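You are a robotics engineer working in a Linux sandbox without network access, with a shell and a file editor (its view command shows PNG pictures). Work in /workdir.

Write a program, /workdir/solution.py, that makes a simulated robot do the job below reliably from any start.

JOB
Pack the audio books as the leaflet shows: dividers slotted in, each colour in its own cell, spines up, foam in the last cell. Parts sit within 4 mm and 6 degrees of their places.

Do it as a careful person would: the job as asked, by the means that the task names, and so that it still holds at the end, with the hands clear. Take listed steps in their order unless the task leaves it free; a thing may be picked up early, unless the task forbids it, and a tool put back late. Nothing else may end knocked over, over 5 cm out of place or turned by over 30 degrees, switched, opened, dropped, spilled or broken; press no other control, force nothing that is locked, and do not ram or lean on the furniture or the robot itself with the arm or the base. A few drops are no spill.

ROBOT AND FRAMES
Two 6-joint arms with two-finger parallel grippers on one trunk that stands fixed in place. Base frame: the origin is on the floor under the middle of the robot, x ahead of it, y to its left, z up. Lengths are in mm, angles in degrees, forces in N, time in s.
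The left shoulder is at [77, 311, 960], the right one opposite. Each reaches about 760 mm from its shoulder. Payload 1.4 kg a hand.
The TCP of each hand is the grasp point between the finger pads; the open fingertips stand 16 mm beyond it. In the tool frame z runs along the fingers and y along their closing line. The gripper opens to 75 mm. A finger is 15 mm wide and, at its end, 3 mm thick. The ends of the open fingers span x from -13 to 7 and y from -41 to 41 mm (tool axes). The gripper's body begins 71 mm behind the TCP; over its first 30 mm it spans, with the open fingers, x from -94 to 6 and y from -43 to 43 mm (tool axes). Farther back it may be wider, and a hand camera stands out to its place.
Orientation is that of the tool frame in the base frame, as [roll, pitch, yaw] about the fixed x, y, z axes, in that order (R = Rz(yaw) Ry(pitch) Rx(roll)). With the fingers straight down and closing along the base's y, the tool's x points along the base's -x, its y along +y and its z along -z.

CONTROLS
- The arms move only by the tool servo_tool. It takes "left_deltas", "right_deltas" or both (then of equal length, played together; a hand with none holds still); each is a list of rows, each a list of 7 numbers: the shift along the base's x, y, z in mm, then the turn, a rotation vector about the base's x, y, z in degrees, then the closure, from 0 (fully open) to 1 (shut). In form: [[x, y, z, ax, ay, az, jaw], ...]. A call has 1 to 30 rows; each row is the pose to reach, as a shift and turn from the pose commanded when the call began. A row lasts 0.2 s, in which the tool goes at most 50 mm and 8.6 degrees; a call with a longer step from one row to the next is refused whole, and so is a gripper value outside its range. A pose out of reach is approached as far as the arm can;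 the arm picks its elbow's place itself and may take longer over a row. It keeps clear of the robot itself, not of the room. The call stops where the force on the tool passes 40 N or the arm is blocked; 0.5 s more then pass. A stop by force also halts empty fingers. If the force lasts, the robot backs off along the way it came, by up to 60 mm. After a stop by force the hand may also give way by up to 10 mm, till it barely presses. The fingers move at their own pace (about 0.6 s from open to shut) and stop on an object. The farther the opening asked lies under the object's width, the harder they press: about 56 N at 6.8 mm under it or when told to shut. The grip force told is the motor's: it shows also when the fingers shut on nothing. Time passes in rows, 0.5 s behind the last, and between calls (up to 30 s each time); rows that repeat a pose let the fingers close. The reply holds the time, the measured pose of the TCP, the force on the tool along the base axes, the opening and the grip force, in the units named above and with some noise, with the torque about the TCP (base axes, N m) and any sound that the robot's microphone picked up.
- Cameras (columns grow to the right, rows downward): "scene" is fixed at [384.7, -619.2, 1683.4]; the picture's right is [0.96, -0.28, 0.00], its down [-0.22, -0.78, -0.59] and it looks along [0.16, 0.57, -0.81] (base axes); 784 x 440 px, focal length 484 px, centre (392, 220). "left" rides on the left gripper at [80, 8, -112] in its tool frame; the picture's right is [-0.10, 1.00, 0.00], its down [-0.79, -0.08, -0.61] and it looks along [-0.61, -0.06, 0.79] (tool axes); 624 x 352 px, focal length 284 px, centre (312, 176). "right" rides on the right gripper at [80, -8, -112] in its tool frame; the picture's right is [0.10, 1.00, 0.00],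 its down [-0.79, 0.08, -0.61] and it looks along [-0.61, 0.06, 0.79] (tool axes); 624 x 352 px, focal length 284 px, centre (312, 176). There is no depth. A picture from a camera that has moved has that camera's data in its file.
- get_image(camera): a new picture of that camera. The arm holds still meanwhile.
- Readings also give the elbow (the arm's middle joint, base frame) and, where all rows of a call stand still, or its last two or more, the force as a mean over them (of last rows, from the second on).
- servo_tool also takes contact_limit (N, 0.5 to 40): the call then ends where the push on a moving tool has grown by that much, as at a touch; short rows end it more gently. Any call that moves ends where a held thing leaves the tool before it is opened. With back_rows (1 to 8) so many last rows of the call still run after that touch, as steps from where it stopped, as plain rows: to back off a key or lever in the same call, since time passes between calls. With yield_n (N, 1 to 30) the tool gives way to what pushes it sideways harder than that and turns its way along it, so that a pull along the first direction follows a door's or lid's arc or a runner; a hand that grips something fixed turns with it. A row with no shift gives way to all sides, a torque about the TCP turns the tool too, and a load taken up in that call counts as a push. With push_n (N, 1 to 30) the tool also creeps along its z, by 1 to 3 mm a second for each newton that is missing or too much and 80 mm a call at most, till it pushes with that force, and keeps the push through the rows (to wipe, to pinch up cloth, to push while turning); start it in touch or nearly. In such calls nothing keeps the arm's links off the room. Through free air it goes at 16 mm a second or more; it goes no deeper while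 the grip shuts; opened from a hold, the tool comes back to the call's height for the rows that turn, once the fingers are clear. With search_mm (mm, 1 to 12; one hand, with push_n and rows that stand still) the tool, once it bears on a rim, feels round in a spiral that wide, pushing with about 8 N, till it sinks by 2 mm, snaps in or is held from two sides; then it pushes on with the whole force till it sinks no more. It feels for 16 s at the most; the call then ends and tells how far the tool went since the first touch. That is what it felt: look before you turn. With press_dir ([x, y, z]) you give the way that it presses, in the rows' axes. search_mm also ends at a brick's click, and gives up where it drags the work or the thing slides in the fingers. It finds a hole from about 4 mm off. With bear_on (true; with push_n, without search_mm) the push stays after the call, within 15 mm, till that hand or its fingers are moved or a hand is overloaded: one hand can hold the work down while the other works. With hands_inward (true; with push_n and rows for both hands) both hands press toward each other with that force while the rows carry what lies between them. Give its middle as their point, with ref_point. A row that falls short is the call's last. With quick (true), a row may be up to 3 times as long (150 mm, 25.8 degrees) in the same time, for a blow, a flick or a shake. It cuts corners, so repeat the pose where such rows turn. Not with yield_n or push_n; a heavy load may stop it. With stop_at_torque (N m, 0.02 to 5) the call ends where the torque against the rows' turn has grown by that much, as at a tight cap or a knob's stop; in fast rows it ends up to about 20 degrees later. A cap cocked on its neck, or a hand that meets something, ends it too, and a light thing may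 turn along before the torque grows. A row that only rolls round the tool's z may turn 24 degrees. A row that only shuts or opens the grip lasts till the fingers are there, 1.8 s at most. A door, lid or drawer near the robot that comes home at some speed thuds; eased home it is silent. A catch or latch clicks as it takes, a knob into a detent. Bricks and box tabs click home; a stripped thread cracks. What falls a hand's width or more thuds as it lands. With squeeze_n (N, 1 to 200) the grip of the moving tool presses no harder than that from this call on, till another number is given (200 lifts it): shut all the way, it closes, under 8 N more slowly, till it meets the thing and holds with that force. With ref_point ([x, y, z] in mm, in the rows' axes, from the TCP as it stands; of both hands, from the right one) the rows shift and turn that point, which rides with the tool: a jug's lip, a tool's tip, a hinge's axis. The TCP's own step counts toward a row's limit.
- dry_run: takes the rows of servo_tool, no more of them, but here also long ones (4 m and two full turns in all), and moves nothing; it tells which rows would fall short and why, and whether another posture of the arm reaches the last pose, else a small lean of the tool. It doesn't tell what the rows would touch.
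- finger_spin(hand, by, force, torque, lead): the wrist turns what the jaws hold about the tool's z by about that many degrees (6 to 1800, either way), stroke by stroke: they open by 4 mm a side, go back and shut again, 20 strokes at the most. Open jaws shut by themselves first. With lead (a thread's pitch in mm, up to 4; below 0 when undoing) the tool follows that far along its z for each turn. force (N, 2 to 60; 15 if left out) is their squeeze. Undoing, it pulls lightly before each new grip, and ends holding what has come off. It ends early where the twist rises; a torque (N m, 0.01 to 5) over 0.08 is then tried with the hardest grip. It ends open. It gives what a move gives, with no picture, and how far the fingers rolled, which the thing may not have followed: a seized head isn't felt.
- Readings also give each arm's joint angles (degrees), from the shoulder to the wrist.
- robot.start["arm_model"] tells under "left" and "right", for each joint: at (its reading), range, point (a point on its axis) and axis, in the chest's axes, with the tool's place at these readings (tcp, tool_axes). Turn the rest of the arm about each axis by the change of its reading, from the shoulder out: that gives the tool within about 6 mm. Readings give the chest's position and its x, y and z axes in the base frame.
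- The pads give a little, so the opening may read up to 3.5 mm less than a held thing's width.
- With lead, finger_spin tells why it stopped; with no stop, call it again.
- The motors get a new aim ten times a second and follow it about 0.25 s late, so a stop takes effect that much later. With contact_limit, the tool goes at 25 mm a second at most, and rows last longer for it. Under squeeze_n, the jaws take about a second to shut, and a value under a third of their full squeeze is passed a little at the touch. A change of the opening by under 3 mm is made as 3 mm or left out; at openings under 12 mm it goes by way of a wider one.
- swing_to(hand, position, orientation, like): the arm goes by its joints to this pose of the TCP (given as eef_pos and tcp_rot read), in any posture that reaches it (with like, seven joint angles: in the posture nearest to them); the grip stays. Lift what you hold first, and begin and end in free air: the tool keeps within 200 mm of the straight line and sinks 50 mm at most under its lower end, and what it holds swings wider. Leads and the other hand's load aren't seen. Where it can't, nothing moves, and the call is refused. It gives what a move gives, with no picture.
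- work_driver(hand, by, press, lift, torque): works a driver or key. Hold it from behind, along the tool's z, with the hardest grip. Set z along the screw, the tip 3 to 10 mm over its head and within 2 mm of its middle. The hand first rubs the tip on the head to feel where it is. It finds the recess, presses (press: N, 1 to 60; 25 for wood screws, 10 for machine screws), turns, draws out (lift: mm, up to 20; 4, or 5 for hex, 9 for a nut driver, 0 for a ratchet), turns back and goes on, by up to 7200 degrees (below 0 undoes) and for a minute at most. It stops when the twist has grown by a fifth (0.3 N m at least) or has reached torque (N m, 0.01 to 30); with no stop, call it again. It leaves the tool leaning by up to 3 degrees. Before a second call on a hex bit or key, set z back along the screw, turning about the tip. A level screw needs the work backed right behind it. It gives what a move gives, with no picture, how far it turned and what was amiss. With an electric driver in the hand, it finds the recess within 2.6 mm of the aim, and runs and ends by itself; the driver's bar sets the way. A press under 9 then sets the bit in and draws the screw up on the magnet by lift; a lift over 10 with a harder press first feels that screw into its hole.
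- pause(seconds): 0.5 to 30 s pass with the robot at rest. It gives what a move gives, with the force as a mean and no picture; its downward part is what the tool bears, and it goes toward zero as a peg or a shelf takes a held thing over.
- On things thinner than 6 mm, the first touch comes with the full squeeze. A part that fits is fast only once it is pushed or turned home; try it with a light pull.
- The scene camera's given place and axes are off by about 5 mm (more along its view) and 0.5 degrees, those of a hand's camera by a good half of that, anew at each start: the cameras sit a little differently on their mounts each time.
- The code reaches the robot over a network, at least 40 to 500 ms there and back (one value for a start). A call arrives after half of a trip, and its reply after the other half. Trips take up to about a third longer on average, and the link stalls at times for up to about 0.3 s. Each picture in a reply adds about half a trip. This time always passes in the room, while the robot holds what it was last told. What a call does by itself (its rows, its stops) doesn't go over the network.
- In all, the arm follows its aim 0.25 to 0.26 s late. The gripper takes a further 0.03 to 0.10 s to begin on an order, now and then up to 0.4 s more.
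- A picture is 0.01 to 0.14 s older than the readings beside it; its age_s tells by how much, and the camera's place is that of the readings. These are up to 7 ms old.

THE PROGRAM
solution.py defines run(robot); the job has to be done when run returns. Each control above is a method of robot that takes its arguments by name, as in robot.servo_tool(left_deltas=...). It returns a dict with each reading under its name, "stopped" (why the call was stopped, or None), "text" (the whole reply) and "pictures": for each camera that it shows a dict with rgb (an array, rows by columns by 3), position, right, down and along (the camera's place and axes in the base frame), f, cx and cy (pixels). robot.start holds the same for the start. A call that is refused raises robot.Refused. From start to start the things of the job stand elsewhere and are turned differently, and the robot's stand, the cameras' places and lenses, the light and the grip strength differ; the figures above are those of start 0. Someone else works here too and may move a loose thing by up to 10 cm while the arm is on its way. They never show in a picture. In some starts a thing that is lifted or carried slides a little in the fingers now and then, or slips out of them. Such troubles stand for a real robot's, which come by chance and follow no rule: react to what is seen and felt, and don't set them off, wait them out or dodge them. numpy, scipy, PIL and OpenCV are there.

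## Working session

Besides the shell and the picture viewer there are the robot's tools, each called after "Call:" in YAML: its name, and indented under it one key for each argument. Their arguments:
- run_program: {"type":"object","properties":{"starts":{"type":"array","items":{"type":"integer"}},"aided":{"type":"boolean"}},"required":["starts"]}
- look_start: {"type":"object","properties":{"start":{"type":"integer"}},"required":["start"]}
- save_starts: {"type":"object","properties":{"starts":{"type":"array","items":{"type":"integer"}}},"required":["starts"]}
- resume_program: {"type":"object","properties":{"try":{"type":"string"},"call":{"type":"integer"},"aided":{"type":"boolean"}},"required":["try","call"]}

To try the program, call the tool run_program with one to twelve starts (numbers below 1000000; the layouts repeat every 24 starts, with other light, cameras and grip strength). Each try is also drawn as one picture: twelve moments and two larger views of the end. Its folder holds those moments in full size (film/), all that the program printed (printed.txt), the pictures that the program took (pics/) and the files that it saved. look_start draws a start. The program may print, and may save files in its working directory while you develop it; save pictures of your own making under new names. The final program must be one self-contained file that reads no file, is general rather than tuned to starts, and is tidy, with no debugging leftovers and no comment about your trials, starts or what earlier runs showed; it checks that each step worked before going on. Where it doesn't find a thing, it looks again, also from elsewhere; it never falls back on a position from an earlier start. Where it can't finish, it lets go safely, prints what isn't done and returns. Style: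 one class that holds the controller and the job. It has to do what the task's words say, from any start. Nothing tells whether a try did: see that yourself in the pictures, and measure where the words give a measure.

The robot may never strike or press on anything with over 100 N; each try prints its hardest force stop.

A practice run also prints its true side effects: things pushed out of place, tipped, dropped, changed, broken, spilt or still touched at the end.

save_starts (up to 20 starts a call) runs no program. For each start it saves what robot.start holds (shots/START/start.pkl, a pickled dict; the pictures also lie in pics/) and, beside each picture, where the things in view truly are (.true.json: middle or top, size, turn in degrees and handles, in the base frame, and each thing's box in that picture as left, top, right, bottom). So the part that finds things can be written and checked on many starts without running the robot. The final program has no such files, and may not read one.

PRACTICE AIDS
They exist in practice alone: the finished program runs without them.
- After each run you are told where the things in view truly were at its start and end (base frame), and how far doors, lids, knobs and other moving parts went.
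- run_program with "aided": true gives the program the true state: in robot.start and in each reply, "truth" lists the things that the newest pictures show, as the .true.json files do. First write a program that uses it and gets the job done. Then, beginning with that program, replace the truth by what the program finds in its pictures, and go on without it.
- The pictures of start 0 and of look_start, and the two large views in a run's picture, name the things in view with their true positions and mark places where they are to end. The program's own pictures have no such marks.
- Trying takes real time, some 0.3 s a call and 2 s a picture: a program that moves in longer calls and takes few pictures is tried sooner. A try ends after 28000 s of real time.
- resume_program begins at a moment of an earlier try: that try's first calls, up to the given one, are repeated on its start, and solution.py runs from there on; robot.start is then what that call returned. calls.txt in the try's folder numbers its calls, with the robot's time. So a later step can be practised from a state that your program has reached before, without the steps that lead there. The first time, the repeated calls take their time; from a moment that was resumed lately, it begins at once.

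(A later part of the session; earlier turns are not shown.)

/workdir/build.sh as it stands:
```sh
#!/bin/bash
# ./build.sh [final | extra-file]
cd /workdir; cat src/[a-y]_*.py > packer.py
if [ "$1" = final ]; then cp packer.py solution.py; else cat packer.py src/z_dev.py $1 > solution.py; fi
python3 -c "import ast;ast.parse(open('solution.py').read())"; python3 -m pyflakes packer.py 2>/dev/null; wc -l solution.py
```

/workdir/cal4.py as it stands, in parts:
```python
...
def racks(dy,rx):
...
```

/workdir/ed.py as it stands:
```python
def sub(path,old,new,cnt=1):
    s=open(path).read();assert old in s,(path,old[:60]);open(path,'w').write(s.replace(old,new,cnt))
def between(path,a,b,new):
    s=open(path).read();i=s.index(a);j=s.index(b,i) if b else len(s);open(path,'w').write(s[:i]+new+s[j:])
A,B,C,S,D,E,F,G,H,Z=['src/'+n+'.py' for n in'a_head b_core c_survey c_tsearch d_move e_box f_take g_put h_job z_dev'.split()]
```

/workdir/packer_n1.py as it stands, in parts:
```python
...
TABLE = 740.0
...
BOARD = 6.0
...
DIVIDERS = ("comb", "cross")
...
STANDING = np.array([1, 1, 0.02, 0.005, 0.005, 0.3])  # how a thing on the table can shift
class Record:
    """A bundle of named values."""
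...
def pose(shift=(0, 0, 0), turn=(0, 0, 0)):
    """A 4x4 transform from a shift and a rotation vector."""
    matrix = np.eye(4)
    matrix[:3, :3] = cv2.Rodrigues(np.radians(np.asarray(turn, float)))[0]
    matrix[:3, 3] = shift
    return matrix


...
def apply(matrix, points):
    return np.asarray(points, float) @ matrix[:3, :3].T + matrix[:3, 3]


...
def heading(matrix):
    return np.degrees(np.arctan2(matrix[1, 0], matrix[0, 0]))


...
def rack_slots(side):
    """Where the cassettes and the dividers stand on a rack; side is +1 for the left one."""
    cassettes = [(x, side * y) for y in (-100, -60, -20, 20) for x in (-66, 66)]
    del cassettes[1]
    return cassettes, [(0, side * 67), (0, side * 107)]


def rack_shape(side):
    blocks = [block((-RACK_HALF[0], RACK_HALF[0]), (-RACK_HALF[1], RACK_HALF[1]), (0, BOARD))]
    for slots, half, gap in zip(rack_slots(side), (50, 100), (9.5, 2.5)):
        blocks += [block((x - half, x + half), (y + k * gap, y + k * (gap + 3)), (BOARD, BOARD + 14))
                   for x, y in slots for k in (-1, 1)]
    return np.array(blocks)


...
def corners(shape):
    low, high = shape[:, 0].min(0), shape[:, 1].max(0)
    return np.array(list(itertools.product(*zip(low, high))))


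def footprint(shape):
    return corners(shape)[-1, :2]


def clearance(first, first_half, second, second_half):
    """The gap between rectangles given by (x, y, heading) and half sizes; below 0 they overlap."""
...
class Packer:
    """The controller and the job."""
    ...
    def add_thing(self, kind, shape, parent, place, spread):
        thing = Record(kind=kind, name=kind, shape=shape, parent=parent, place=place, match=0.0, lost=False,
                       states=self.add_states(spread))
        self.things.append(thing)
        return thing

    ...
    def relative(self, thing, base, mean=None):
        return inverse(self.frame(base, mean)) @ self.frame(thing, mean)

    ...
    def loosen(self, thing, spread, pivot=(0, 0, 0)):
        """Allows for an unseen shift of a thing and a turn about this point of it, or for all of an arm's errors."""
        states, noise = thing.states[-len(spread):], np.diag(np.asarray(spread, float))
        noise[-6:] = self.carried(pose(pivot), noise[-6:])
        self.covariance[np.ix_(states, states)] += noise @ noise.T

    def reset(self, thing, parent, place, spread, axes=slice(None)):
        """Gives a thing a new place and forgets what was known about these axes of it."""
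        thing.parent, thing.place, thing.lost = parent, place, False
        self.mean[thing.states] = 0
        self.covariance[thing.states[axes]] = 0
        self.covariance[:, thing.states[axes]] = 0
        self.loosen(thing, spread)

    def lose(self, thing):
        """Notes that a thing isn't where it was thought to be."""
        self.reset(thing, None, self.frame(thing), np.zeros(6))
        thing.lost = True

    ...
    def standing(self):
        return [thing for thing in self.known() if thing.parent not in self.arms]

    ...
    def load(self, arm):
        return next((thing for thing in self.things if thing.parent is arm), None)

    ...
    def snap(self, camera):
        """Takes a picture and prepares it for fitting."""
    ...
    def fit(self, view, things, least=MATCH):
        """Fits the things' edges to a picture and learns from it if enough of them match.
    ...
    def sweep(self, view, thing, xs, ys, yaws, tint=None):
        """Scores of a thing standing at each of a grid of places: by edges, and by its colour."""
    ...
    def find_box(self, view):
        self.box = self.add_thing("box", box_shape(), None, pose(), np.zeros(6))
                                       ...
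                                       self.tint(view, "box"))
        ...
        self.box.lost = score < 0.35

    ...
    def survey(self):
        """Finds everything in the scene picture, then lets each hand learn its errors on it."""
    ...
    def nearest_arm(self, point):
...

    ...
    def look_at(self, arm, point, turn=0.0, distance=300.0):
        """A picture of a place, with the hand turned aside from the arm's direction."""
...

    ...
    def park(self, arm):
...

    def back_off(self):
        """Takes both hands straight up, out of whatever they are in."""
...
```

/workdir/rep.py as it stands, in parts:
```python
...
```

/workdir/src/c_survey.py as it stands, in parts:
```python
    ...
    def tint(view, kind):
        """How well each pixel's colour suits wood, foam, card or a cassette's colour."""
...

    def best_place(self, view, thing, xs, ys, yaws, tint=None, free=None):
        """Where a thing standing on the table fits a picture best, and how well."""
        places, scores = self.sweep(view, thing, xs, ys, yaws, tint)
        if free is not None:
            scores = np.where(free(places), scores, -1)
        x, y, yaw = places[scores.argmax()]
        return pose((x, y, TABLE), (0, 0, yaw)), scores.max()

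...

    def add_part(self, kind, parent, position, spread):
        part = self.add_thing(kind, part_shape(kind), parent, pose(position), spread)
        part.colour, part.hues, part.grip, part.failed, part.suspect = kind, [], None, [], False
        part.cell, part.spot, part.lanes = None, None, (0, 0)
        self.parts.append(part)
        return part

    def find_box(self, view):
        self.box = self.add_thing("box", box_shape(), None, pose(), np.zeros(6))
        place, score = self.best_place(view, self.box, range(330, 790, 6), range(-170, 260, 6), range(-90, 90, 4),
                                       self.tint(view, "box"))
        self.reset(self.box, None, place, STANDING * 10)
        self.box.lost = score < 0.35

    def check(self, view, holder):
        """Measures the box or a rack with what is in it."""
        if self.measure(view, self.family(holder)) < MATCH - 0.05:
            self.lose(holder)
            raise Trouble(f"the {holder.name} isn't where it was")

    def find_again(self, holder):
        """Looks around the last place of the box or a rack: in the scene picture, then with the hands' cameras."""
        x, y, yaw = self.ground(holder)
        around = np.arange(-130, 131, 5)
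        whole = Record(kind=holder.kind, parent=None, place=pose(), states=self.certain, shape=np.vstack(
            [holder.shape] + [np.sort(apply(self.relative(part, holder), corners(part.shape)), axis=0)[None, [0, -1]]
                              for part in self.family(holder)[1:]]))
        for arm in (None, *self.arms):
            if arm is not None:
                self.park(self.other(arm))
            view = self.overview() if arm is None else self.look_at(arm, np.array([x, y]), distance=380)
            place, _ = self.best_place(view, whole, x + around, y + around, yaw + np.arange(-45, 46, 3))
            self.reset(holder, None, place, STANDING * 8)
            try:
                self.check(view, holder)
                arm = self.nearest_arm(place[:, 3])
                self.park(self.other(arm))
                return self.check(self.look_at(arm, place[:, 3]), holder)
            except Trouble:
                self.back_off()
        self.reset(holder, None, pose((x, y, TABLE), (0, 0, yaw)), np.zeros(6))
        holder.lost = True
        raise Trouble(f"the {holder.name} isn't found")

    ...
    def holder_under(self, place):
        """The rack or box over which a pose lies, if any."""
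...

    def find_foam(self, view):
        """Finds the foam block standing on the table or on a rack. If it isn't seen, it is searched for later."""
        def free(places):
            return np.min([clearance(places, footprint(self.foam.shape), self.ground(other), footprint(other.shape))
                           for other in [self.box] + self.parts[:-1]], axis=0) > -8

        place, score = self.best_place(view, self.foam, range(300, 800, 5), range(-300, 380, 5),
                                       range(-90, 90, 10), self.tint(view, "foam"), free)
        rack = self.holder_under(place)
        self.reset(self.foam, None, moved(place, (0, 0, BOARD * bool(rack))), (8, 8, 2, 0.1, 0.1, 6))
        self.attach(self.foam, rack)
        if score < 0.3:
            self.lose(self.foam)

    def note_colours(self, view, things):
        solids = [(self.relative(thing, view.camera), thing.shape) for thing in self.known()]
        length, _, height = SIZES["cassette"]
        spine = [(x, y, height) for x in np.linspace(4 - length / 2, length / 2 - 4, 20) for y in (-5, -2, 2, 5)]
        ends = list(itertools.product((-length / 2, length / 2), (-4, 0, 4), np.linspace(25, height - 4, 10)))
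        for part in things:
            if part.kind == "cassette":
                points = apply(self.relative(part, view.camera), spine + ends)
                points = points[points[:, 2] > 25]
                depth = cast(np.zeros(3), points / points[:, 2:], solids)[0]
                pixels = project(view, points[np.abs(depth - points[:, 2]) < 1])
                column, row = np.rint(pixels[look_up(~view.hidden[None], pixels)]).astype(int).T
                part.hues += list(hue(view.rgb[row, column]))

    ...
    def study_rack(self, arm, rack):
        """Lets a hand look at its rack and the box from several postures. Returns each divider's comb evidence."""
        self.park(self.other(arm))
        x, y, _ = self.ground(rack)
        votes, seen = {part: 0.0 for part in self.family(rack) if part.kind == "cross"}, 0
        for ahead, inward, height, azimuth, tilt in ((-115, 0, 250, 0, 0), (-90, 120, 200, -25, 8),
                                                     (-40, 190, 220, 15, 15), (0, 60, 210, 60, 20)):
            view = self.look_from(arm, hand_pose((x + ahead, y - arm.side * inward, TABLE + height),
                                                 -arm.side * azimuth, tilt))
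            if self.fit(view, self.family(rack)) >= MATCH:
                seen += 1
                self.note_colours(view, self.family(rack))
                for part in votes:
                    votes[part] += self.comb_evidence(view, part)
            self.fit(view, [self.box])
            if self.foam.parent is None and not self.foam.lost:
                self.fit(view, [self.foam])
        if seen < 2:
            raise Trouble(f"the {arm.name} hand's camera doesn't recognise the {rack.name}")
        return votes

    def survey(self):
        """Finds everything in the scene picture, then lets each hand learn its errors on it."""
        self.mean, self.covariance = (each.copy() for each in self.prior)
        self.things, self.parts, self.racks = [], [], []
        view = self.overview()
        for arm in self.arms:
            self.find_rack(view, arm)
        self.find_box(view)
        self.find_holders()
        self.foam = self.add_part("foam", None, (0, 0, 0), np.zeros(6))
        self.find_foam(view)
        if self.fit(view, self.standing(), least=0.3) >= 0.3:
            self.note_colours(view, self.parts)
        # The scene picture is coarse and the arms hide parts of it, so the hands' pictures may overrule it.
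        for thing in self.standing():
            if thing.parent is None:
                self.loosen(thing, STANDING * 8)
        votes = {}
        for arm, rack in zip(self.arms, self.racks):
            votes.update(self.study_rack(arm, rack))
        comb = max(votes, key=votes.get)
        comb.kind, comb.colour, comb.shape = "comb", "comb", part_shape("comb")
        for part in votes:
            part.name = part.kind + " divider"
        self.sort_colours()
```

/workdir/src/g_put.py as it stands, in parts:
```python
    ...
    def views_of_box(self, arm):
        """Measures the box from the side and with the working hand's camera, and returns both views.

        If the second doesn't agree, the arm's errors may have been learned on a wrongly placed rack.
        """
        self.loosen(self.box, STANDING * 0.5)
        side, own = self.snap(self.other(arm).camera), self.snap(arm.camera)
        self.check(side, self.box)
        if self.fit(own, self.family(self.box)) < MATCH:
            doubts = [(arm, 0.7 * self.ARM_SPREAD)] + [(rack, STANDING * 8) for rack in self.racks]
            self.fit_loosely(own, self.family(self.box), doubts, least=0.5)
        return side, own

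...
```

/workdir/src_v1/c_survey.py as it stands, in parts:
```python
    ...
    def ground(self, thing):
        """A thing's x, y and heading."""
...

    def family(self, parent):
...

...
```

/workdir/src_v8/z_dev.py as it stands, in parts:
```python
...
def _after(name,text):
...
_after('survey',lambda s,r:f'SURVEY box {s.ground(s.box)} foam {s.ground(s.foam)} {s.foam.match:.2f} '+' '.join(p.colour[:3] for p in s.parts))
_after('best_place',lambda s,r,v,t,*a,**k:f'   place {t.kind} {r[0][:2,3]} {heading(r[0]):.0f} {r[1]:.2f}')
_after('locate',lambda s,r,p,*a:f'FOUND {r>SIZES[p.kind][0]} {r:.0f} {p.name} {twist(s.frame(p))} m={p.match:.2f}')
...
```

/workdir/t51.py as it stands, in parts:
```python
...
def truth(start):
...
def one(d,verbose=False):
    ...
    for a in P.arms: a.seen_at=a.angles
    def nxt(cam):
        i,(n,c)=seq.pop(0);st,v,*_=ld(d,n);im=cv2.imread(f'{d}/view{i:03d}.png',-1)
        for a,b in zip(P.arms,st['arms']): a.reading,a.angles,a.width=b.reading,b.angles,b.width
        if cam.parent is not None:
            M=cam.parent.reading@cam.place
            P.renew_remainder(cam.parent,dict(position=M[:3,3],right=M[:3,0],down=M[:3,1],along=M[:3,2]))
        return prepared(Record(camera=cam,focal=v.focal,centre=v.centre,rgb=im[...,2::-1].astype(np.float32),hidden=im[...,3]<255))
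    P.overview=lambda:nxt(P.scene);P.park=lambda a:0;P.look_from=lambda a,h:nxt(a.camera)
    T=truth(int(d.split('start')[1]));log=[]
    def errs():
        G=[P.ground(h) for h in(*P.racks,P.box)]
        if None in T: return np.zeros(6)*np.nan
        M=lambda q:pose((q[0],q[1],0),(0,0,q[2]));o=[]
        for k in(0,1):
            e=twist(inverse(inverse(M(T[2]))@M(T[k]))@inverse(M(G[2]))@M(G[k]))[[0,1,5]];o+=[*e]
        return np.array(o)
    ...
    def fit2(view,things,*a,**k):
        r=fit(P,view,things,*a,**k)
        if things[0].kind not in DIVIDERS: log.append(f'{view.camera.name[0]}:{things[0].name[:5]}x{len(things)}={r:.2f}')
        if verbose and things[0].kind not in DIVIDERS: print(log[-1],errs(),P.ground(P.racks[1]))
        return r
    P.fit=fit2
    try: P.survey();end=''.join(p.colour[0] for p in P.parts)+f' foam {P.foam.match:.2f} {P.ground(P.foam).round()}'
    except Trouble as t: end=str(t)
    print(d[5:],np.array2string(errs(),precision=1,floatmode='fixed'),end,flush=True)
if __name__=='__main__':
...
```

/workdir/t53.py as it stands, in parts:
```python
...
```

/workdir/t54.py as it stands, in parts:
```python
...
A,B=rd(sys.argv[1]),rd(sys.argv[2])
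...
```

View /workdir/v/m.png

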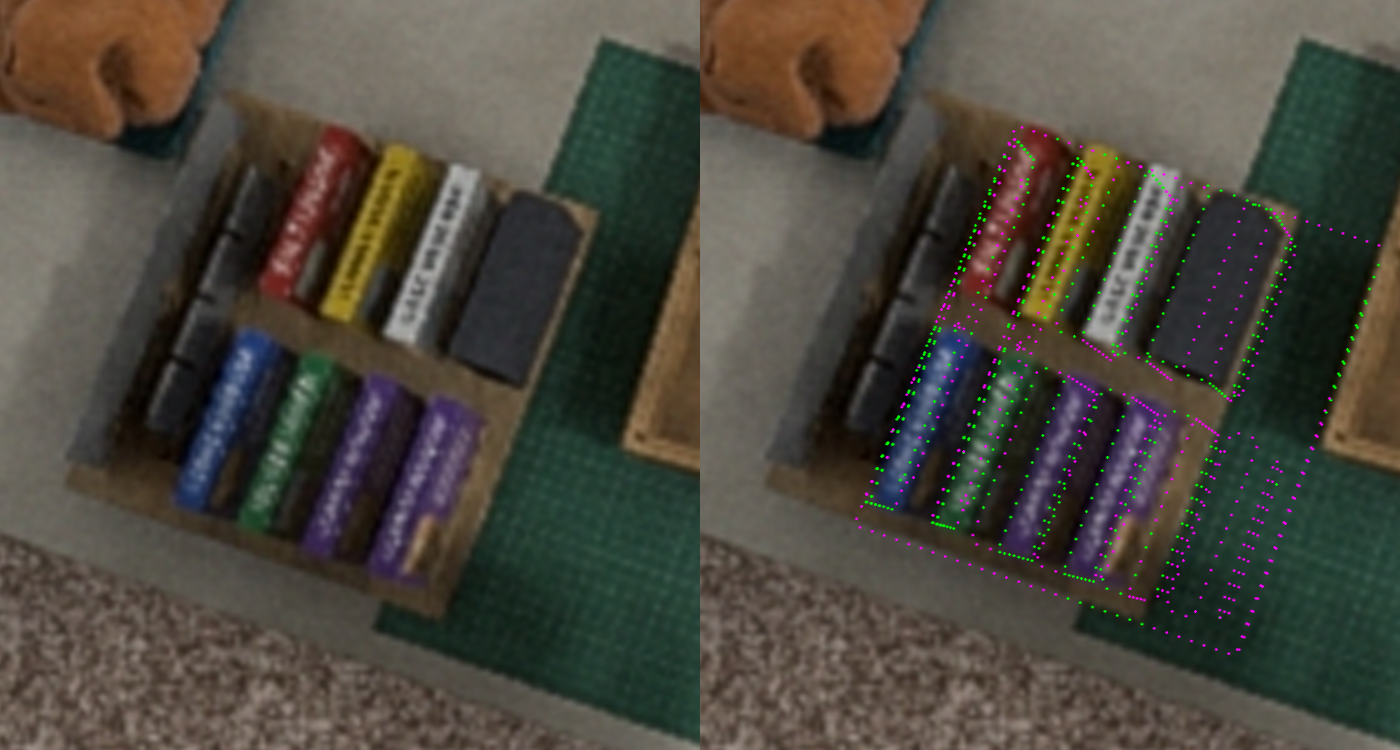

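```bash
cd /workdir && PYTHONPATH=. python3 - <<'E'
from ed import *
between(C,'''    def best_place(self''','''    def add_part(self''','''    def place_holder(self, view, holder, xs, ys, yaws, tint=None):
        """Finds the box or a rack, with what is in it, among a grid of places. Returns how well it matches.

        The slots of a rack look alike, so several of the likeliest places are fitted in full.
        """
        blocks = [np.sort(apply(self.relative(part, holder), corners(part.shape)), axis=0)[None, [0, -1]]
                  for part in self.family(holder)[1:]]
        whole = Record(kind=holder.kind, parent=None, place=pose(), states=self.certain,
                       shape=np.vstack([holder.shape, *blocks]))
        (places, scores), options = self.sweep(view, whole, xs, ys, yaws, tint), []
        for _ in range(8):
            x, y, yaw = places[scores.argmax()]
            scores[np.all(np.abs(places - (x, y, yaw)) < (15, 15, 3.5), axis=1)] = -np.inf
            self.reset(holder, None, pose((x, y, TABLE), (0, 0, yaw)), STANDING * 6)
            options.append((np.nan_to_num(self.fit(view, self.family(holder), least=np.inf)), holder.place))
        self.reset(holder, None, max(options, key=lambda option: option[0])[1], STANDING * 6)
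        return self.fit(view, self.family(holder), least=0.3)

    def find_rack(self, view, arm):
        """Adds the rack on this arm's side, with the parts that stand in it."""
        cassettes, dividers = rack_slots(arm.side)
        rack = self.add_thing("rack", rack_shape(arm.side), None, pose(), np.zeros(6))
        rack.name = arm.name + " rack"
        self.racks.append(rack)
        for x, y in cassettes:
            self.add_part("cassette", rack, (x, y, BOARD), (0.7, 0.5, 0.1, 0.4, 0.05, 0.3))
        for x, y in dividers:
            self.add_part("cross", rack, (x, y, BOARD), (1.0, 0.6, 0.1, 3.0, 0.05, 0.3))
        match = self.place_holder(view, rack, range(300, 620, 4), arm.side * np.arange(130, 480, 4), (-4, 0, 4))
        rack.lost = not match >= 0.3

''')
between(C,'''        place, score = self.best_place(view, self.box,''','''    def check(self''','''        match = self.place_holder(view, self.box, range(330, 790, 6), range(-170, 260, 6), range(-90, 90, 4),
                                  self.tint(view, "box"))
        self.box.lost = not match >= 0.3

''')
between(C,'''        whole = Record(kind=holder.kind, parent=None, place=pose(), states=self.certain, shape=np.vstack(''','''        for arm in (None, *self.arms):''','')
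between(C,'''            place, _ = self.best_place(view, whole''','''            except Trouble:
                self.back_off()''','''            if not self.place_holder(view, holder, x + around, y + around, yaw + np.arange(-45, 46, 3)) >= 0.3:
                continue
            self.loosen(holder, STANDING * 6)
            try:
                arm = self.nearest_arm(self.ground(holder))
                self.park(self.other(arm))
                return self.check(self.look_at(arm, self.ground(holder)), holder)
''')
between(C,'''        def free(places):''','''        rack = self.holder_under(place)''','''        places, scores = self.sweep(view, self.foam, range(300, 800, 5), range(-300, 380, 5), range(-90, 90, 10),
                                    self.tint(view, "foam"))
        for other in [self.box] + self.parts[:-1]:
            scores[clearance(places, footprint(self.foam.shape), self.ground(other), footprint(other.shape)) < -8] = -1
        x, y, yaw = places[scores.argmax()]
        place = pose((x, y, TABLE), (0, 0, yaw))
''')
sub(C,'''        if score < 0.3:
            self.lose(self.foam)
''','''        if scores.max() < 0.3:
            self.lose(self.foam)
        else:
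            self.fit(view, [self.foam])
''')
sub(C,'''        if self.fit(view, self.standing(), least=0.3) >= 0.3:
            self.note_colours(view, self.parts)
''','')
sub(C,'''                self.fit(view, [self.foam])
        if seen''','''                self.fit(view, [self.foam], least=0.5)
        if seen''')
sub(C,'def note_colours(self, view, things):','def note_colours(self, view, rack):')
sub(C,'''        for part in things:
            if part.kind == "cassette":''','''        for part in self.family(rack):
            if part.kind == "cassette":''')
sub(C,'self.note_colours(view, self.family(rack))','self.note_colours(view, rack)')
sub(Z,'''_after('best_place',lambda s,r,v,t,*a,**k:f'   place {t.kind} {r[0][:2,3]} {heading(r[0]):.0f} {r[1]:.2f}')''','''_after('place_holder',lambda s,r,v,t,*a,**k:f'   place {t.name} {s.ground(t)} {r:.2f}')''')
E
./build.sh; sed -n '/def find_again/,/def note_colours/p' src/c_survey.py; time python3 t51.py runs/039_start397 | cut -c1-100
```

```text
2318 solution.py
    def find_again(self, holder):
        """Looks around the last place of the box or a rack: in the scene picture, then with the hands' cameras."""
        x, y, yaw = self.ground(holder)
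        around = np.arange(-130, 131, 5)
        for arm in (None, *self.arms):
            if arm is not None:
                self.park(self.other(arm))
            view = self.overview() if arm is None else self.look_at(arm, np.array([x, y]), distance=380)
            if not self.place_holder(view, holder, x + around, y + around, yaw + np.arange(-45, 46, 3)) >= 0.3:
                continue
            self.loosen(holder, STANDING * 6)
            try:
                arm = self.nearest_arm(self.ground(holder))
                self.park(self.other(arm))
                return self.check(self.look_at(arm, self.ground(holder)), holder)
            except Trouble:
                self.back_off()
        self.reset(holder, None, pose((x, y, TABLE), (0, 0, yaw)), np.zeros(6))
        holder.lost = True
        raise Trouble(f"the {holder.name} isn't found")

    def find_holders(self):
        for holder in (*self.racks, self.box):
            if holder.lost:
                self.find_again(holder)

    def holder_under(self, place):
        """The rack or box over which a pose lies, if any."""
        return next((holder for holder in (*self.racks, self.box)
                     if clearance(self.ground(holder), footprint(holder.shape), (*place[:2, 3], 0), (0, 0)) < 0), None)

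    def find_foam(self, view):
        """Finds the foam block standing on the table or on a rack. If it isn't seen, it is searched for later."""
        places, scores = self.sweep(view, self.foam, range(300, 800, 5), range(-300, 380, 5), range(-90, 90, 10),
                                    self.tint(view, "foam"))
        for other in [self.box] + self.parts[:-1]:
            scores[clearance(places, footprint(self.foam.shape), self.ground(other), footprint(other.shape)) < -8] = -1
        x, y, yaw = places[scores.argmax()]
        place = pose((x, y, TABLE), (0, 0, yaw))
        rack = self.holder_under(place)
        self.reset(self.foam, None, moved(place, (0, 0, BOARD * bool(rack))), (8, 8, 2, 0.1, 0.1, 6))
        self.attach(self.foam, rack)
        if scores.max() < 0.3:
            self.lose(self.foam)
        else:
            self.fit(view, [self.foam])

    def note_colours(self, view, rack):Traceback (most recent call last):
  File "/workdir/t51.py", line 55, in <module>
    for d in sys.argv[1:]: one(d,len(sys.argv)==2)
                           ~~~^^^^^^^^^^^^^^^^^^^^
  File "/workdir/t51.py", line 51, in one
    try: P.survey();end=''.join(p.colour[0] for p in P.parts)+f' foam {P.foam.match:.2f} {P.ground(P.foam).round()}'
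         ~~~~~~~~^^
  File "packer", line 1022, in survey
  File "packer", line 891, in find_rack
  File "packer", line 877, in place_holder
  File "/workdir/t51.py", line 48, in fit2
    if verbose and things[0].kind not in DIVIDERS: print(log[-1],errs(),P.ground(P.racks[1]))
                                                                 ~~~~^^
  File "/workdir/t51.py", line 38, in errs
    G=[P.ground(h) for h in(*P.racks,P.box)]
       ~~~~~~~~^^^
  File "packer", line 493, in ground
  File "packer", line 409, in frame
IndexError: index 196 is out of bounds for axis 0 with size 136

real	0m1.076s
user	0m0.892s
sys	0m0.167s
```

```bash
cd /workdir && python3 - <<'E'
s=open('t51.py').read()
s=s.replace("        if verbose and things[0].kind not in DIVIDERS: print(log[-1],errs(),P.ground(P.racks[1]))","        if verbose and things[0].kind not in DIVIDERS: print(log[-1],*((errs(),P.ground(P.racks[1])) if P.box in P.things else (things[0].place[:2,3],round(heading(things[0].place)))))")
s=s.replace("    try: P.survey();","    ph=Packer.place_holder if hasattr(Packer,'place_holder') else None;ms=[]\n    def ph2(*a,**k):\n        r=ph(P,*a,**k);ms.append(round(float(r),2));return r\n    P.place_holder=ph2\n    try: P.survey();")
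s=s.replace("end,flush=True)","end,ms,flush=True)")
open('t51.py','w').write(s)
E
time python3 t51.py runs/039_start397 | cut -c1-100
```

```text
s:left x10=0.59 [508. 382.] 0
s:left x10=0.61 [512. 386.] 4
s:left x10=0.61 [508. 382.] -4
s:left x10=0.59 [508. 342.] 0
s:left x10=0.42 [508. 314.] 0
s:left x10=0.62 [508. 398.] -4
s:left x10=0.60 [508. 426.] 0
s:left x10=0.59 [504. 362.] 0
s:left x10=0.62 [508. 398.] -4
s:rightx10=0.58 [ 500. -198.] -4
s:rightx10=0.58 [ 500. -198.] 0
s:rightx10=0.58 [ 500. -202.] 4
s:rightx10=0.58 [ 484. -198.] 0
s:rightx10=0.59 [ 516. -198.] 4
s:rightx10=0.58 [ 516. -202.] 0
s:rightx10=0.58 [ 516. -202.] -4
s:rightx10=0.59 [ 504. -234.] 4
s:rightx10=0.43 [ 504. -234.] 4
s:boxx1=0.52 [ 23.02   9.36  -3.18 -13.53 -32.67  -2.89] [ 502.33 -238.51    0.11]
s:boxx1=0.52 [  2.74   1.46   0.82  10.36 -41.58   1.11] [ 502.33 -238.51    0.11]
s:boxx1=0.52 [-22.4  -14.33   4.82  29.37 -55.3    5.11] [ 502.33 -238.51    0.11]
s:boxx1=0.52 [ 37.12  10.61  -7.18 -43.43 -27.33  -6.89] [ 502.33 -238.51    0.11]
s:boxx1=0.52 [  4.73   4.31  -3.18 -31.82 -37.72  -2.89] [ 502.33 -238.51    0.11]
s:boxx1=0.52 [-15.15  -4.85   0.82  -7.53 -47.89   1.11] [ 502.33 -238.51    0.11]
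s:boxx1=0.52 [ 55.72  14.37  -7.18 -24.83 -23.57  -6.89] [ 502.33 -238.51    0.11]
s:boxx1=0.34 [-35.93 -18.48   8.82  59.72 -54.3    9.11] [ 502.33 -238.51    0.11]
s:boxx1=0.52 [  0.97   0.43   0.15   1.19 -42.65   0.45] [ 500.73 -239.2     0.08]
s:foamx1=0.67 [  0.95   0.48   0.15   1.19 -42.66   0.45] [ 500.91 -238.44    0.12]
l:left x11=0.59 [  2.21  -5.15   0.21   1.3  -42.6    0.45] [ 501.35 -239.48    0.05]
l:boxx1=0.68 [  3.33   0.66  -0.43  -2.67 -38.57  -0.04] [ 501.39 -239.6     0.05]
l:left x11=0.57 [  2.98   1.    -0.41  -6.94 -37.89  -0.45] [ 501.75 -239.83    0.07]
l:boxx1=0.69 [  2.44   1.56  -0.33  -9.61 -37.32  -0.87] [ 501.69 -239.89    0.11]
l:left x11=0.63 [  2.42   1.59  -0.34 -10.09 -36.81  -0.96] [ 501.77 -239.78    0.13]
l:boxx1=0.68 [  2.3    1.54  -0.31  -8.19 -36.69  -0.65] [ 501.77 -239.84    0.11]
l:left x11=0.64 [  2.31   1.57  -0.31  -8.59 -37.04  -0.69] [ 501.84 -239.57    0.12]
l:boxx1=0.58 [  2.44   1.5   -0.32  -7.09 -36.17  -0.58] [ 501.7  -239.77    0.12]
r:rightx10=0.65 [  2.47   1.52  -0.32 -14.35 -27.24  -0.49] [ 494.15 -230.32    0.22]
r:boxx1=0.68 [ 2.07  1.55 -0.32 -0.96 -0.3  -0.08] [ 498.01 -213.43   -0.03]
r:rightx10=0.70 [ 2.1   1.5  -0.32 -1.29 -0.04 -0.07] [ 497.9  -212.58   -0.07]
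r:boxx1=0.61 [ 2.06  2.02 -0.33  0.08  0.13 -0.18] [ 506.6  -211.44    1.18]
r:rightx10=0.75 [ 2.1   2.15 -0.33 -0.16  0.06 -0.18] [ 507.   -210.27    1.42]
r:boxx1=0.72 [ 2.11  2.18 -0.33 -0.34  0.02 -0.19] [ 507.66 -209.48    1.51]
r:rightx10=0.63 [ 2.11  2.19 -0.33 -0.32 -0.02 -0.2 ] [ 507.06 -209.71    1.47]
r:boxx1=0.63 [ 2.11  2.06 -0.33 -0.44 -0.14 -0.19] [ 505.02 -210.52    1.16]
039_start397 [ 2.1  2.1 -0.3 -0.4 -0.1 -0.2] ppwgybrccorgbowyccf foam 0.58 [561. 277.   1.] [0.62, 0
real	0m12.652s
user	0m12.175s
sys	0m0.363s
```

```bash
cd /workdir && PYTHONPATH=. python3 - <<'E'
from ed import *
between(C,'''        (places, scores), options =''','''    def find_rack''','''        places, scores = self.sweep(view, whole, xs, ys, yaws, tint)
        before, outcomes = (self.mean, self.covariance), []
        for _ in range(6):
            (x, y, yaw), score = places[scores.argmax()], scores.max()
            scores[np.all(np.abs(places - (x, y, yaw)) < (20, 20, 6), axis=1)] = -1
            self.mean, self.covariance = (each.copy() for each in before)
            self.reset(holder, None, pose((x, y, TABLE), (0, 0, yaw)), STANDING * (20, 20, 5, 5, 5, 12))
            match = np.nan_to_num(self.fit(view, self.family(holder), least=0.3))
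            outcomes.append((match + 0.2 * score, match, holder.place, self.mean, self.covariance))
        _, match, holder.place, self.mean, self.covariance = max(outcomes, key=lambda outcome: outcome[0])
        holder.lost = match < 0.3

''')
sub(C,'''among a grid of places. Returns how well it matches.
''','''among a grid of places. It is lost if it doesn't match.
''')
sub(C,'''        match = self.place_holder(view, rack, range(300, 620, 4), arm.side * np.arange(130, 480, 4), (-4, 0, 4))
        rack.lost = not match >= 0.3
''','''        self.place_holder(view, rack, range(300, 620, 4), arm.side * np.arange(130, 480, 4), (-4, 0, 4))
''')
sub(C,'''        match = self.place_holder(view, self.box, range(330, 790, 6), range(-170, 260, 6), range(-90, 90, 4),
                                  self.tint(view, "box"))
        self.box.lost = not match >= 0.3
''','''        self.place_holder(view, self.box, range(330, 790, 6), range(-170, 260, 6), range(-90, 90, 4),
                          self.tint(view, "box"))
''')
sub(C,'''            if not self.place_holder(view, holder, x + around, y + around, yaw + np.arange(-45, 46, 3)) >= 0.3:
                continue
''','''            self.place_holder(view, holder, x + around, y + around, yaw + np.arange(-45, 46, 3))
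            if holder.lost:
                continue
''')
sub(Z,"{s.ground(t)} {r:.2f}')","{s.ground(t)} {t.lost}')")
s=open('t51.py').read()
s=s.replace("r=ph(P,*a,**k);ms.append(round(float(r),2));return r","n=len(log);ph(P,*a,**k);ms.append(max(x.split('=')[1] for x in log[n:] if 'nan' not in x))")
s=s.replace("end,ms,flush=True)","end,*ms,'|',*se,flush=True)").replace("P.look_from=lambda a,h:nxt(a.camera)","se=[];P.look_from=lambda a,h:(se or se.append(np.abs(errs()).round(1)),nxt(a.camera))[1]")
open('t51.py','w').write(s)
E
./build.sh;  time python3 t51.py runs/039_start397 | cut -c1-150 | grep -E "^s|^0";  python3 t51.py runs/047_start499 | cut -c1-150 | grep -E "^s:r|^0"
```

```text
2320 solution.py
s:left x10=0.59 [508. 382.] 0
s:left x10=0.61 [508. 342.] 0
s:left x10=0.60 [508. 314.] 0
s:left x10=0.62 [508. 426.] 0
s:left x10=0.61 [504. 362.] 0
s:left x10=0.61 [508. 402.] -4
s:rightx10=0.59 [ 496. -202.] 0
s:rightx10=0.59 [ 496. -238.] 0
s:rightx10=0.59 [ 476. -202.] 0
s:rightx10=0.58 [ 492. -174.] 4
s:rightx10=0.59 [ 516. -206.] 0
s:rightx10=0.59 [ 496. -166.] -4
s:boxx1=0.52 [ 1.37  0.68 -0.04 -0.7  -4.22  0.02] [ 496.74 -210.99   -0.08]
s:boxx1=0.52 [ 1.06  0.7   0.   -0.4  -4.21  0.07] [ 496.75 -210.86    0.06]
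s:boxx1=0.52 [ 1.23  0.62 -0.02 -0.69 -4.27  0.04] [ 499.19 -211.     -0.11]
s:boxx1=0.52 [ 0.34  0.31  0.19  0.64 -4.54  0.26] [ 495.5  -211.12   -0.21]
s:boxx1=0.52 [ 1.67  0.95 -0.14 -1.41 -4.01 -0.09] [ 499.25 -210.91    0.04]
s:boxx1=0.53 [ 1.55  0.84 -0.11 -1.11 -4.15 -0.04] [ 496.79 -207.24    0.07]
s:foamx1=0.68 [ 1.3   0.76 -0.04 -0.71 -4.23  0.02] [ 496.9  -208.79    0.  ]
039_start397 [ 2.6  1.0 -0.3  0.0 -0.6 -0.3] ppwgybrccorgbowyccf foam 0.59 [564. 273.  -1.] 0.62 0.59 0.53 | [1.3 0.8 0.  0.7 4.2 0. ]
s:rightx10=0.72 [ 440. -226.] 0
s:rightx10=0.45 [ 436. -166.] 0
s:rightx10=0.73 [ 420. -226.] 0
s:rightx10=0.72 [ 436. -194.] -4
s:rightx10=0.49 [ 440. -142.] 0
s:rightx10=0.72 [ 440. -246.] 0
047_start499 [ 1.5  3.3 -0.4  0.1 -0.1 -0.1] ppwgybrccorgbowyccf foam 0.63 [536. 236. -57.] 0.72 0.73 0.73 | [2.7 2.2 0.4 1.3 1.  0.2]
real	0m11.711s
user	0m11.129s
sys	0m0.454s
```

```bash
cd /workdir && cp packer.py packer_n1.py; PK=packer_n1.py timeout 575 xargs -a devruns.txt -P2 -n 6 python3 t51.py > surv_new.txt 2>&1; wc -l surv_new.txt
```

```text
81 surv_new.txt
```

```bash
cd /workdir && cat >> t54.py <<'E'
M=np.array([[float(x) for x in B[k][1].split('] ')[1].split(' |')[0].split()] for k in K]);print('scene matches',M.min(0),np.percentile(M,5,axis=0),np.median(M,0))
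S=np.array([B[k][1].split('| [')[1].strip(' ]').split() for k in K],float);print('scene err',np.median(S,0),S.max(0))
import collections;print(collections.Counter(B[k][1][:19] for k in K))
E
python3 t54.py surv_old.txt surv_new.txt | cut -c1-200; grep -v ppw surv_new.txt
```

```text
81
0 [1.2 1.3 0.2 1.3 0.8 0.2] [2.4 2.6 0.4 2.5 1.9 0.4] [39.1 39.4  4.3  4.  18.6  2.2]
0 [1.1 0.9 0.2 0.8 0.6 0.2] [2.5 2.1 0.5 1.8 1.5 0.4] [3.2 4.3 0.9 2.8 2.8 0.6]
039_start397 [  0.9 -39.4  -0.2  -2.5  18.6  -0.5]  foam nan [570. 285.   0.] | [ 2.6  1.  -0.3  0.  -0.6 -0.3] ppwgybrccorgbowyccf foam 0.59 [564. 273.  -1.] 0.62 0.59 0.53 | [1.3 0.8 0.  0.7 4.2 0. 
040_start420 [ 0.2  2.6 -0.3 -0.4 -3.8  2.2]  foam 0.62 [637. 288. -38.] | [-0.3  1.2 -0.2 -1.2 -0.  -0.2]  foam 0.72 [640. 292. -37.] 0.75 0.72 0.77 | [0.4 1.9 0.2 2.9 2.1 0.2]
040_start427 [ 1.6  2.  -0.2 -1.9 -0.3 -0.4]  foam 0.21 [546. 234. -52.] | [ 1.7  2.  -0.2  0.1  0.2 -0.3]  foam 0.51 [538. 234. -52.] 0.72 0.76 0.73 | [1.8 2.1 0.3 2.2 1.6 0.3]
040_start428 [-2.6 -0.1  0.3  0.6 -2.6  0.3]  foam 0.51 [704. 255. -87.] | [-1.9 -0.9  0.3  1.  -2.1  0.5]  foam 0.23 [701. 247. -87.] 0.69 0.75 0.77 | [3.2 0.3 0.3 0.2 2.7 0.3]
042_start439 [ 0.7  0.7 -0.2 -1.5 -1.  -0.2]  foam 0.84 [738. 263.  82.] | [ 3.1  4.3 -0.9 -1.1 -0.9 -0.1]  foam 0.77 [729. 264.  82.] 0.71 0.72 0.69 | [1.8 1.  0.2 3.4 2.3 0.3]
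042_start442 [-1.1  1.   0.  -0.7 -1.   0.1]  foam 0.45 [715. 301.  66.] | [-0.9  0.4  0.1  0.6 -1.2  0.3]  foam 0.10 [714. 300.  67.] 0.73 0.79 0.67 | [0.  1.7 0.3 2.3 1.5 0.2]
043_start454 [ 1.5  3.3 -0.4 -3.2  0.3 -0.4]  foam 0.88 [561. 225.  -1.] | [ 1.7  2.7 -0.4 -1.6  0.3 -0.2]  foam 0.57 [558. 219.  -0.] 0.67 0.65 0.61 | [1.8 3.5 0.6 3.5 0.4 0.3]
047_start499 [39.1  8.3 -4.3 -1.2  0.2 -0.1]  foam 0.11 [537. 233. -52.] | [ 1.5  3.3 -0.4  0.1 -0.1 -0.1]  foam 0.63 [536. 236. -57.] 0.72 0.73 0.73 | [2.7 2.2 0.4 1.3 1.  0.2]
scene matches [0.56 0.59 0.53] [0.61 0.63 0.59] [0.69 0.73 0.67]
scene err [1.2 1.4 0.2 1.4 1.1 0.2] [5.1 4.5 1.3 5.4 7.6 1.5]
Counter({'ppwgybrccorgbowyccf': 81})
```

```bash
cd /workdir && timeout 560 xargs -a devruns.txt -P2 -n 10 python3 t53.py > own.txt 2>&1; wc -l own.txt; grep -o ">" own.txt | wc -l; grep "\[" own.txt | cut -c1-330
```

```text
32 own.txt
86
038_start337 foa490:0.28>0.55[-7.2  6.2 -1.2 -0.3  0.1 -0.2]
039_start397 cro103:0.36>0.76[  4.7 -10.6  -0.8  -0.8   0.6   0.2] cro108:0.28>0.65[ 4.7 -9.  -2.6 -1.  -0.2  0.2] cro113:0.3>0.70[  4.9 -10.4   0.4  -0.7   1.5   0.7] cro118:0.32>0.67[ 4.5 -9.9 -0.2 -0.7  1.2  0.3]
038_start346 blu262:0.34>0.55[ 1.1  2.4 -0.8 -0.4 -1.  -0. ]
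042_start434 red192:0.33>0.41 red197:0.34>0.40 yel242:0.32>0.52[ 2.8 -0.3 -1.8  0.7  0.1  0.1] whi359:0.37>0.39
043_start448 red196:0.36>0.48 red200:0.36>0.35 yel249:0.36>0.50[ 3.1  4.4  0.7 -0.7  1.3 -0.1] yel258:0.33>0.43
047_start499 cro159:0.3>0.68[11.   6.6 -0.9  0.2  0.2 -2.9] cro164:0.31>0.70[ 8.4  5.  -0.3 -0.1  0.1 -3.2] cro168:0.35>0.71[ 4.8  4.6 -3.4 -0.3  0.2 -3.5] cro172:0.35>0.71[ 5.   4.4 -2.7 -0.3  0.2 -3.6]
```

```bash
cd /workdir && sed -i 's/self.fit_loosely(own, self.family(self.box), doubts, least=0.5)/self.fit_loosely(own, self.family(self.box), doubts, least=0.58)/' src/g_put.py && ./build.sh && (python3 replay.py runs/046_start496 190 & python3 replay.py runs/046_start494 150; wait); for s in 496 494; do echo == $s; grep -E "^(SURVEY|LABEL|GRIP|INSPECT|Trying|OUT|   seen)|m=0\.[0-3]" /tmp/replay_046_start$s/log.txt | grep -v "view [0-9] \|view 1[0-3] " | cut -c1-150 | head -42; done
```

```text
2320 solution.py
== 496
SURVEY box [611.7  43.5   3.1] foam [719.9 250.6 -41.6] 0.47 pur pur whi gre yel blu red com cro ora red gre blu ora whi yel cro cro foa
LABEL -1 box [448.2  19.1   0.1] #83
GRIP comb divider left at=[-62.    0.   46.8] tilt=8 lean=0 roll=0 open=22 serves=True cost=8 #83
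   seen [ 0.5 85.5 88. ] [  2.4 -80.8 103.5] in hand [-61.6   0.1  46.4  -0.  172.   -0.1] #95
   seen [-0.4 82.8 46.5] [ -0.2 -83.3  64. ] in hand [-62.    0.   46.3  -0.1 172.1  -0.1] #100
   seen [-0.1 83.6 46. ] [  0.3 -83.3  47.9] in hand [-61.4   0.1  46.3  -0.1 172.3  -0.2] #103
   seen [-0.6 82.9 10.9] [ -0.9 -84.1  11.2] in hand [-61.9   0.1  46.3  -0.1 172.5  -0.3] #107
      fit 102 view 25 right combx1 m=0.23 z=1.9
      fit 103 view 25 right combx1 m=0.21 z=2.6
INSPECT comb divider m=0.80 [-0.3 -0.7  0.5 -0.8 -0.3 -0.2] True #111
GRIP cross divider left at=[-68.    0.   46.8] tilt=8 lean=0 roll=0 open=22 serves=True cost=8 #111
   seen [-116.8   39.3   88.1] [117.6  38.5 105.3] in hand [-67.7  -0.1  48.    0.  172.    0.4] #124
   seen [-117.4   41.9   47.6] [116.8  42.   67.4] in hand [-67.2  -0.4  47.9  -0.1 172.5   0.8] #128
   seen [-118.9   41.4   45. ] [116.1  39.8  45.5] in hand [-67.1  -0.5  48.   -0.1 172.2   1.1] #131
   seen [-116.7   41.7   11.7] [118.3  40.2  11.9] in hand [-68.3  -0.6  47.   -0.1 172.1   1.2] #135
      fit 125 view 36 right crossx1 m=0.30 z=1.2
      fit 126 view 36 right crossx1 m=0.37 z=3.1
INSPECT cross divider m=0.78 [ 1.  -0.5  2.1 -1.4 -0.1 -0.3] True #139
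GRIP cross divider right at=[-68.    0.   46.8] tilt=8 lean=0 roll=0 open=22 serves=True cost=8 #139
   seen [-118.1    0.6   86. ] [116.3   1.6 102.6] in hand [-67.4   0.2  46.3  -0.1 172.   -0.4] #152
   seen [-116.8    0.2   43.9] [117.2   0.6  65.7] in hand [-66.8   0.5  47.3  -0.1 173.   -0.7] #157
   seen [-118.2   -1.    44.1] [116.8  -0.4  43.1] in hand [-67.5   0.6  46.3  -0.1 172.6  -1.1] #160
   seen [-116.7   -0.6   11.3] [118.3  -1.1  11.3] in hand [-67.5   0.6  45.   -0.1 172.4  -1.1] #163
      fit 148 view 47 left crossx1 m=0.27 z=0.6
      fit 149 view 47 left crossx1 m=0.27 z=0.8
INSPECT cross divider m=0.67 [-1.8  0.4  2.5  1.1  0.1 -0.2] True #167
GRIP cross divider right at=[-68.    0.   46.8] tilt=8 lean=0 roll=0 open=22 serves=True cost=8 #167
   seen [-116.7  -41.    85. ] [117.6 -40.6 104. ] in hand [-68.1   0.   46.8   0.  172.7  -0. ] #180
      fit 157 view 52 left crossx1 m=0.39 z=1.4
   seen [-117.8  -40.9   43.9] [116.2 -39.4  64.9] in hand [-67.3   0.3  46.6   0.1 173.3  -0.3] #186
== 494
SURVEY box [611.6  26.7 -62.2] foam [639.8 247.4 -44.5] 0.53 pur pur whi gre yel blu red com cro ora red gre blu ora whi yel cro cro foa
LABEL 1 box [406.    2.4  -0.1] #71
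GRIP comb divider left at=[-62.    0.   46.8] tilt=8 lean=0 roll=0 open=22 serves=True cost=8 #71
   seen [ 1.8 84.  88.4] [  2.9 -82.  106.4] in hand [-62.3  -0.3  44.5  -0.1 172.7   0.3] #84
   seen [ 1.2 82.5 46.5] [ -0.1 -83.4  66.2] in hand [-62.9  -0.2  45.2  -0.  173.    0.3] #91
   seen [ 0.9 83.2 43.3] [ -1.1 -83.8  45.1] in hand [-63.5  -0.2  45.   -0.  172.9   0.2] #95
   seen [ 0.7 81.9  9.1] [ -1.  -85.1  10.3] in hand [-64.6  -0.2  45.2  -0.  172.9   0.2] #98
      fit 100 view 26 right combx1 m=0.20 z=1.6
      fit 101 view 26 right combx1 m=0.16 z=1.7
INSPECT comb divider m=0.75 [ 0.6  0.4 -0.4  0.4 -0.4 -0.2] True #103
GRIP cross divider left at=[-68.    0.   46.8] tilt=8 lean=0 roll=0 open=22 serves=True cost=8 #103
   seen [-119.7   42.6   87.7] [114.6  35.6 103.9] in hand [-66.9  -0.   46.7   0.1 171.7  -0.1] #115
   seen [-117.6   40.4   44.9] [116.5  39.   65.7] in hand [-66.7  -0.   47.1   0.1 172.   -0.1] #120
   seen [-117.6   41.2   41. ] [117.3  40.9  48.2] in hand [-67.1  -0.   48.    0.2 172.1  -0. ] #123
   seen [-116.9   41.3   11.2] [118.1  40.4  15.8] in hand [-67.6  -0.1  45.8   0.2 171.8  -0. ] #126
      fit 123 view 37 right crossx1 m=0.30 z=2.2
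      fit 124 view 37 right crossx1 m=0.26 z=1.5
INSPECT cross divider m=0.77 [ 0.6 -1.8  2.6 -3.8  0.2 -0.1] True #131
GRIP cross divider right at=[-68.    0.   46.8] tilt=8 lean=0 roll=0 open=22 serves=True cost=8 #131
   seen [-127.4   -9.5   89.5] [105.8  12.7 108.1] in hand [-66.   -0.   44.8   0.1 172.3   0.1] #143
```

```bash
cd /workdir && cp -r src src_v9 && cat > t56.py <<'E'
"""Scene detection on raw first pictures of earlier runs."""
import os,sys
os.environ['OMP_NUM_THREADS']=os.environ['OPENBLAS_NUM_THREADS']='1'
import t51,json
from t51 import *
for d in sys.argv[1:]:
    start=int(d.split('start')[1]);st=pickle.load(open(f'shots/{start%24}/start.pkl','rb'))
    def pic(f):
        j=json.load(open(f[:-3]+'json'));j['rgb']=cv2.imread(f)[...,::-1];return j
    st['pictures']['scene']=pic(d+'/pics/000_scene.png')
    class R:
        start=st
        def get_image(r,camera): return st
    P=Packer(R());v=P.snap(P.scene)
    for a in P.arms: P.find_rack(v,a)
    P.find_box(v);T=truth(start);o=[]
    for h,t in zip((*P.racks,P.box),T):
        e=P.ground(h)-t;e[2]=(e[2]+90)%180-90;o.append(f'{"LOST" if h.lost else ""}{np.round(e,0)}')
        if np.abs(e/(25,25,2.5)).max()>1 and not h.lost: o[-1]+='BAD'
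    print(d[5:],start%24,*o,flush=True)
E
ls -d runs/0[23]*_start* | awk -F'start' '!s[$2]++' | head -150 > rawruns.txt; wc -l rawruns.txt; cp packer.py packer_n1.py; (PK=packer_n1.py nice xargs -a rawruns.txt -P1 -n 30 python3 t56.py > raw.txt 2>&1 &); sleep 20; cat raw.txt
```

```text
90 rawruns.txt
Traceback (most recent call last):
  File "/workdir/t56.py", line 10, in <module>
    st['pictures']['scene']=pic(d+'/pics/000_scene.png')
                            ~~~^^^^^^^^^^^^^^^^^^^^^^^^^
  File "/workdir/t56.py", line 9, in pic
    j=json.load(open(f[:-3]+'json'));j['rgb']=cv2.imread(f)[...,::-1];return j
                ~~~~^^^^^^^^^^^^^^^
FileNotFoundError: [Errno 2] No such file or directory: 'runs/020_start100/pics/000_scene.json'
Traceback (most recent call last):
  File "/workdir/t56.py", line 10, in <module>
    st['pictures']['scene']=pic(d+'/pics/000_scene.png')
                            ~~~^^^^^^^^^^^^^^^^^^^^^^^^^
  File "/workdir/t56.py", line 9, in pic
    j=json.load(open(f[:-3]+'json'));j['rgb']=cv2.imread(f)[...,::-1];return j
                ~~~~^^^^^^^^^^^^^^^
FileNotFoundError: [Errno 2] No such file or directory: 'runs/027_start214/pics/000_scene.json'
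Traceback (most recent call last):
  File "/workdir/t56.py", line 10, in <module>
    st['pictures']['scene']=pic(d+'/pics/000_scene.png')
                            ~~~^^^^^^^^^^^^^^^^^^^^^^^^^
  File "/workdir/t56.py", line 9, in pic
    j=json.load(open(f[:-3]+'json'));j['rgb']=cv2.imread(f)[...,::-1];return j
                ~~~~^^^^^^^^^^^^^^^
FileNotFoundError: [Errno 2] No such file or directory: 'runs/034_start250/pics/000_scene.json'
```

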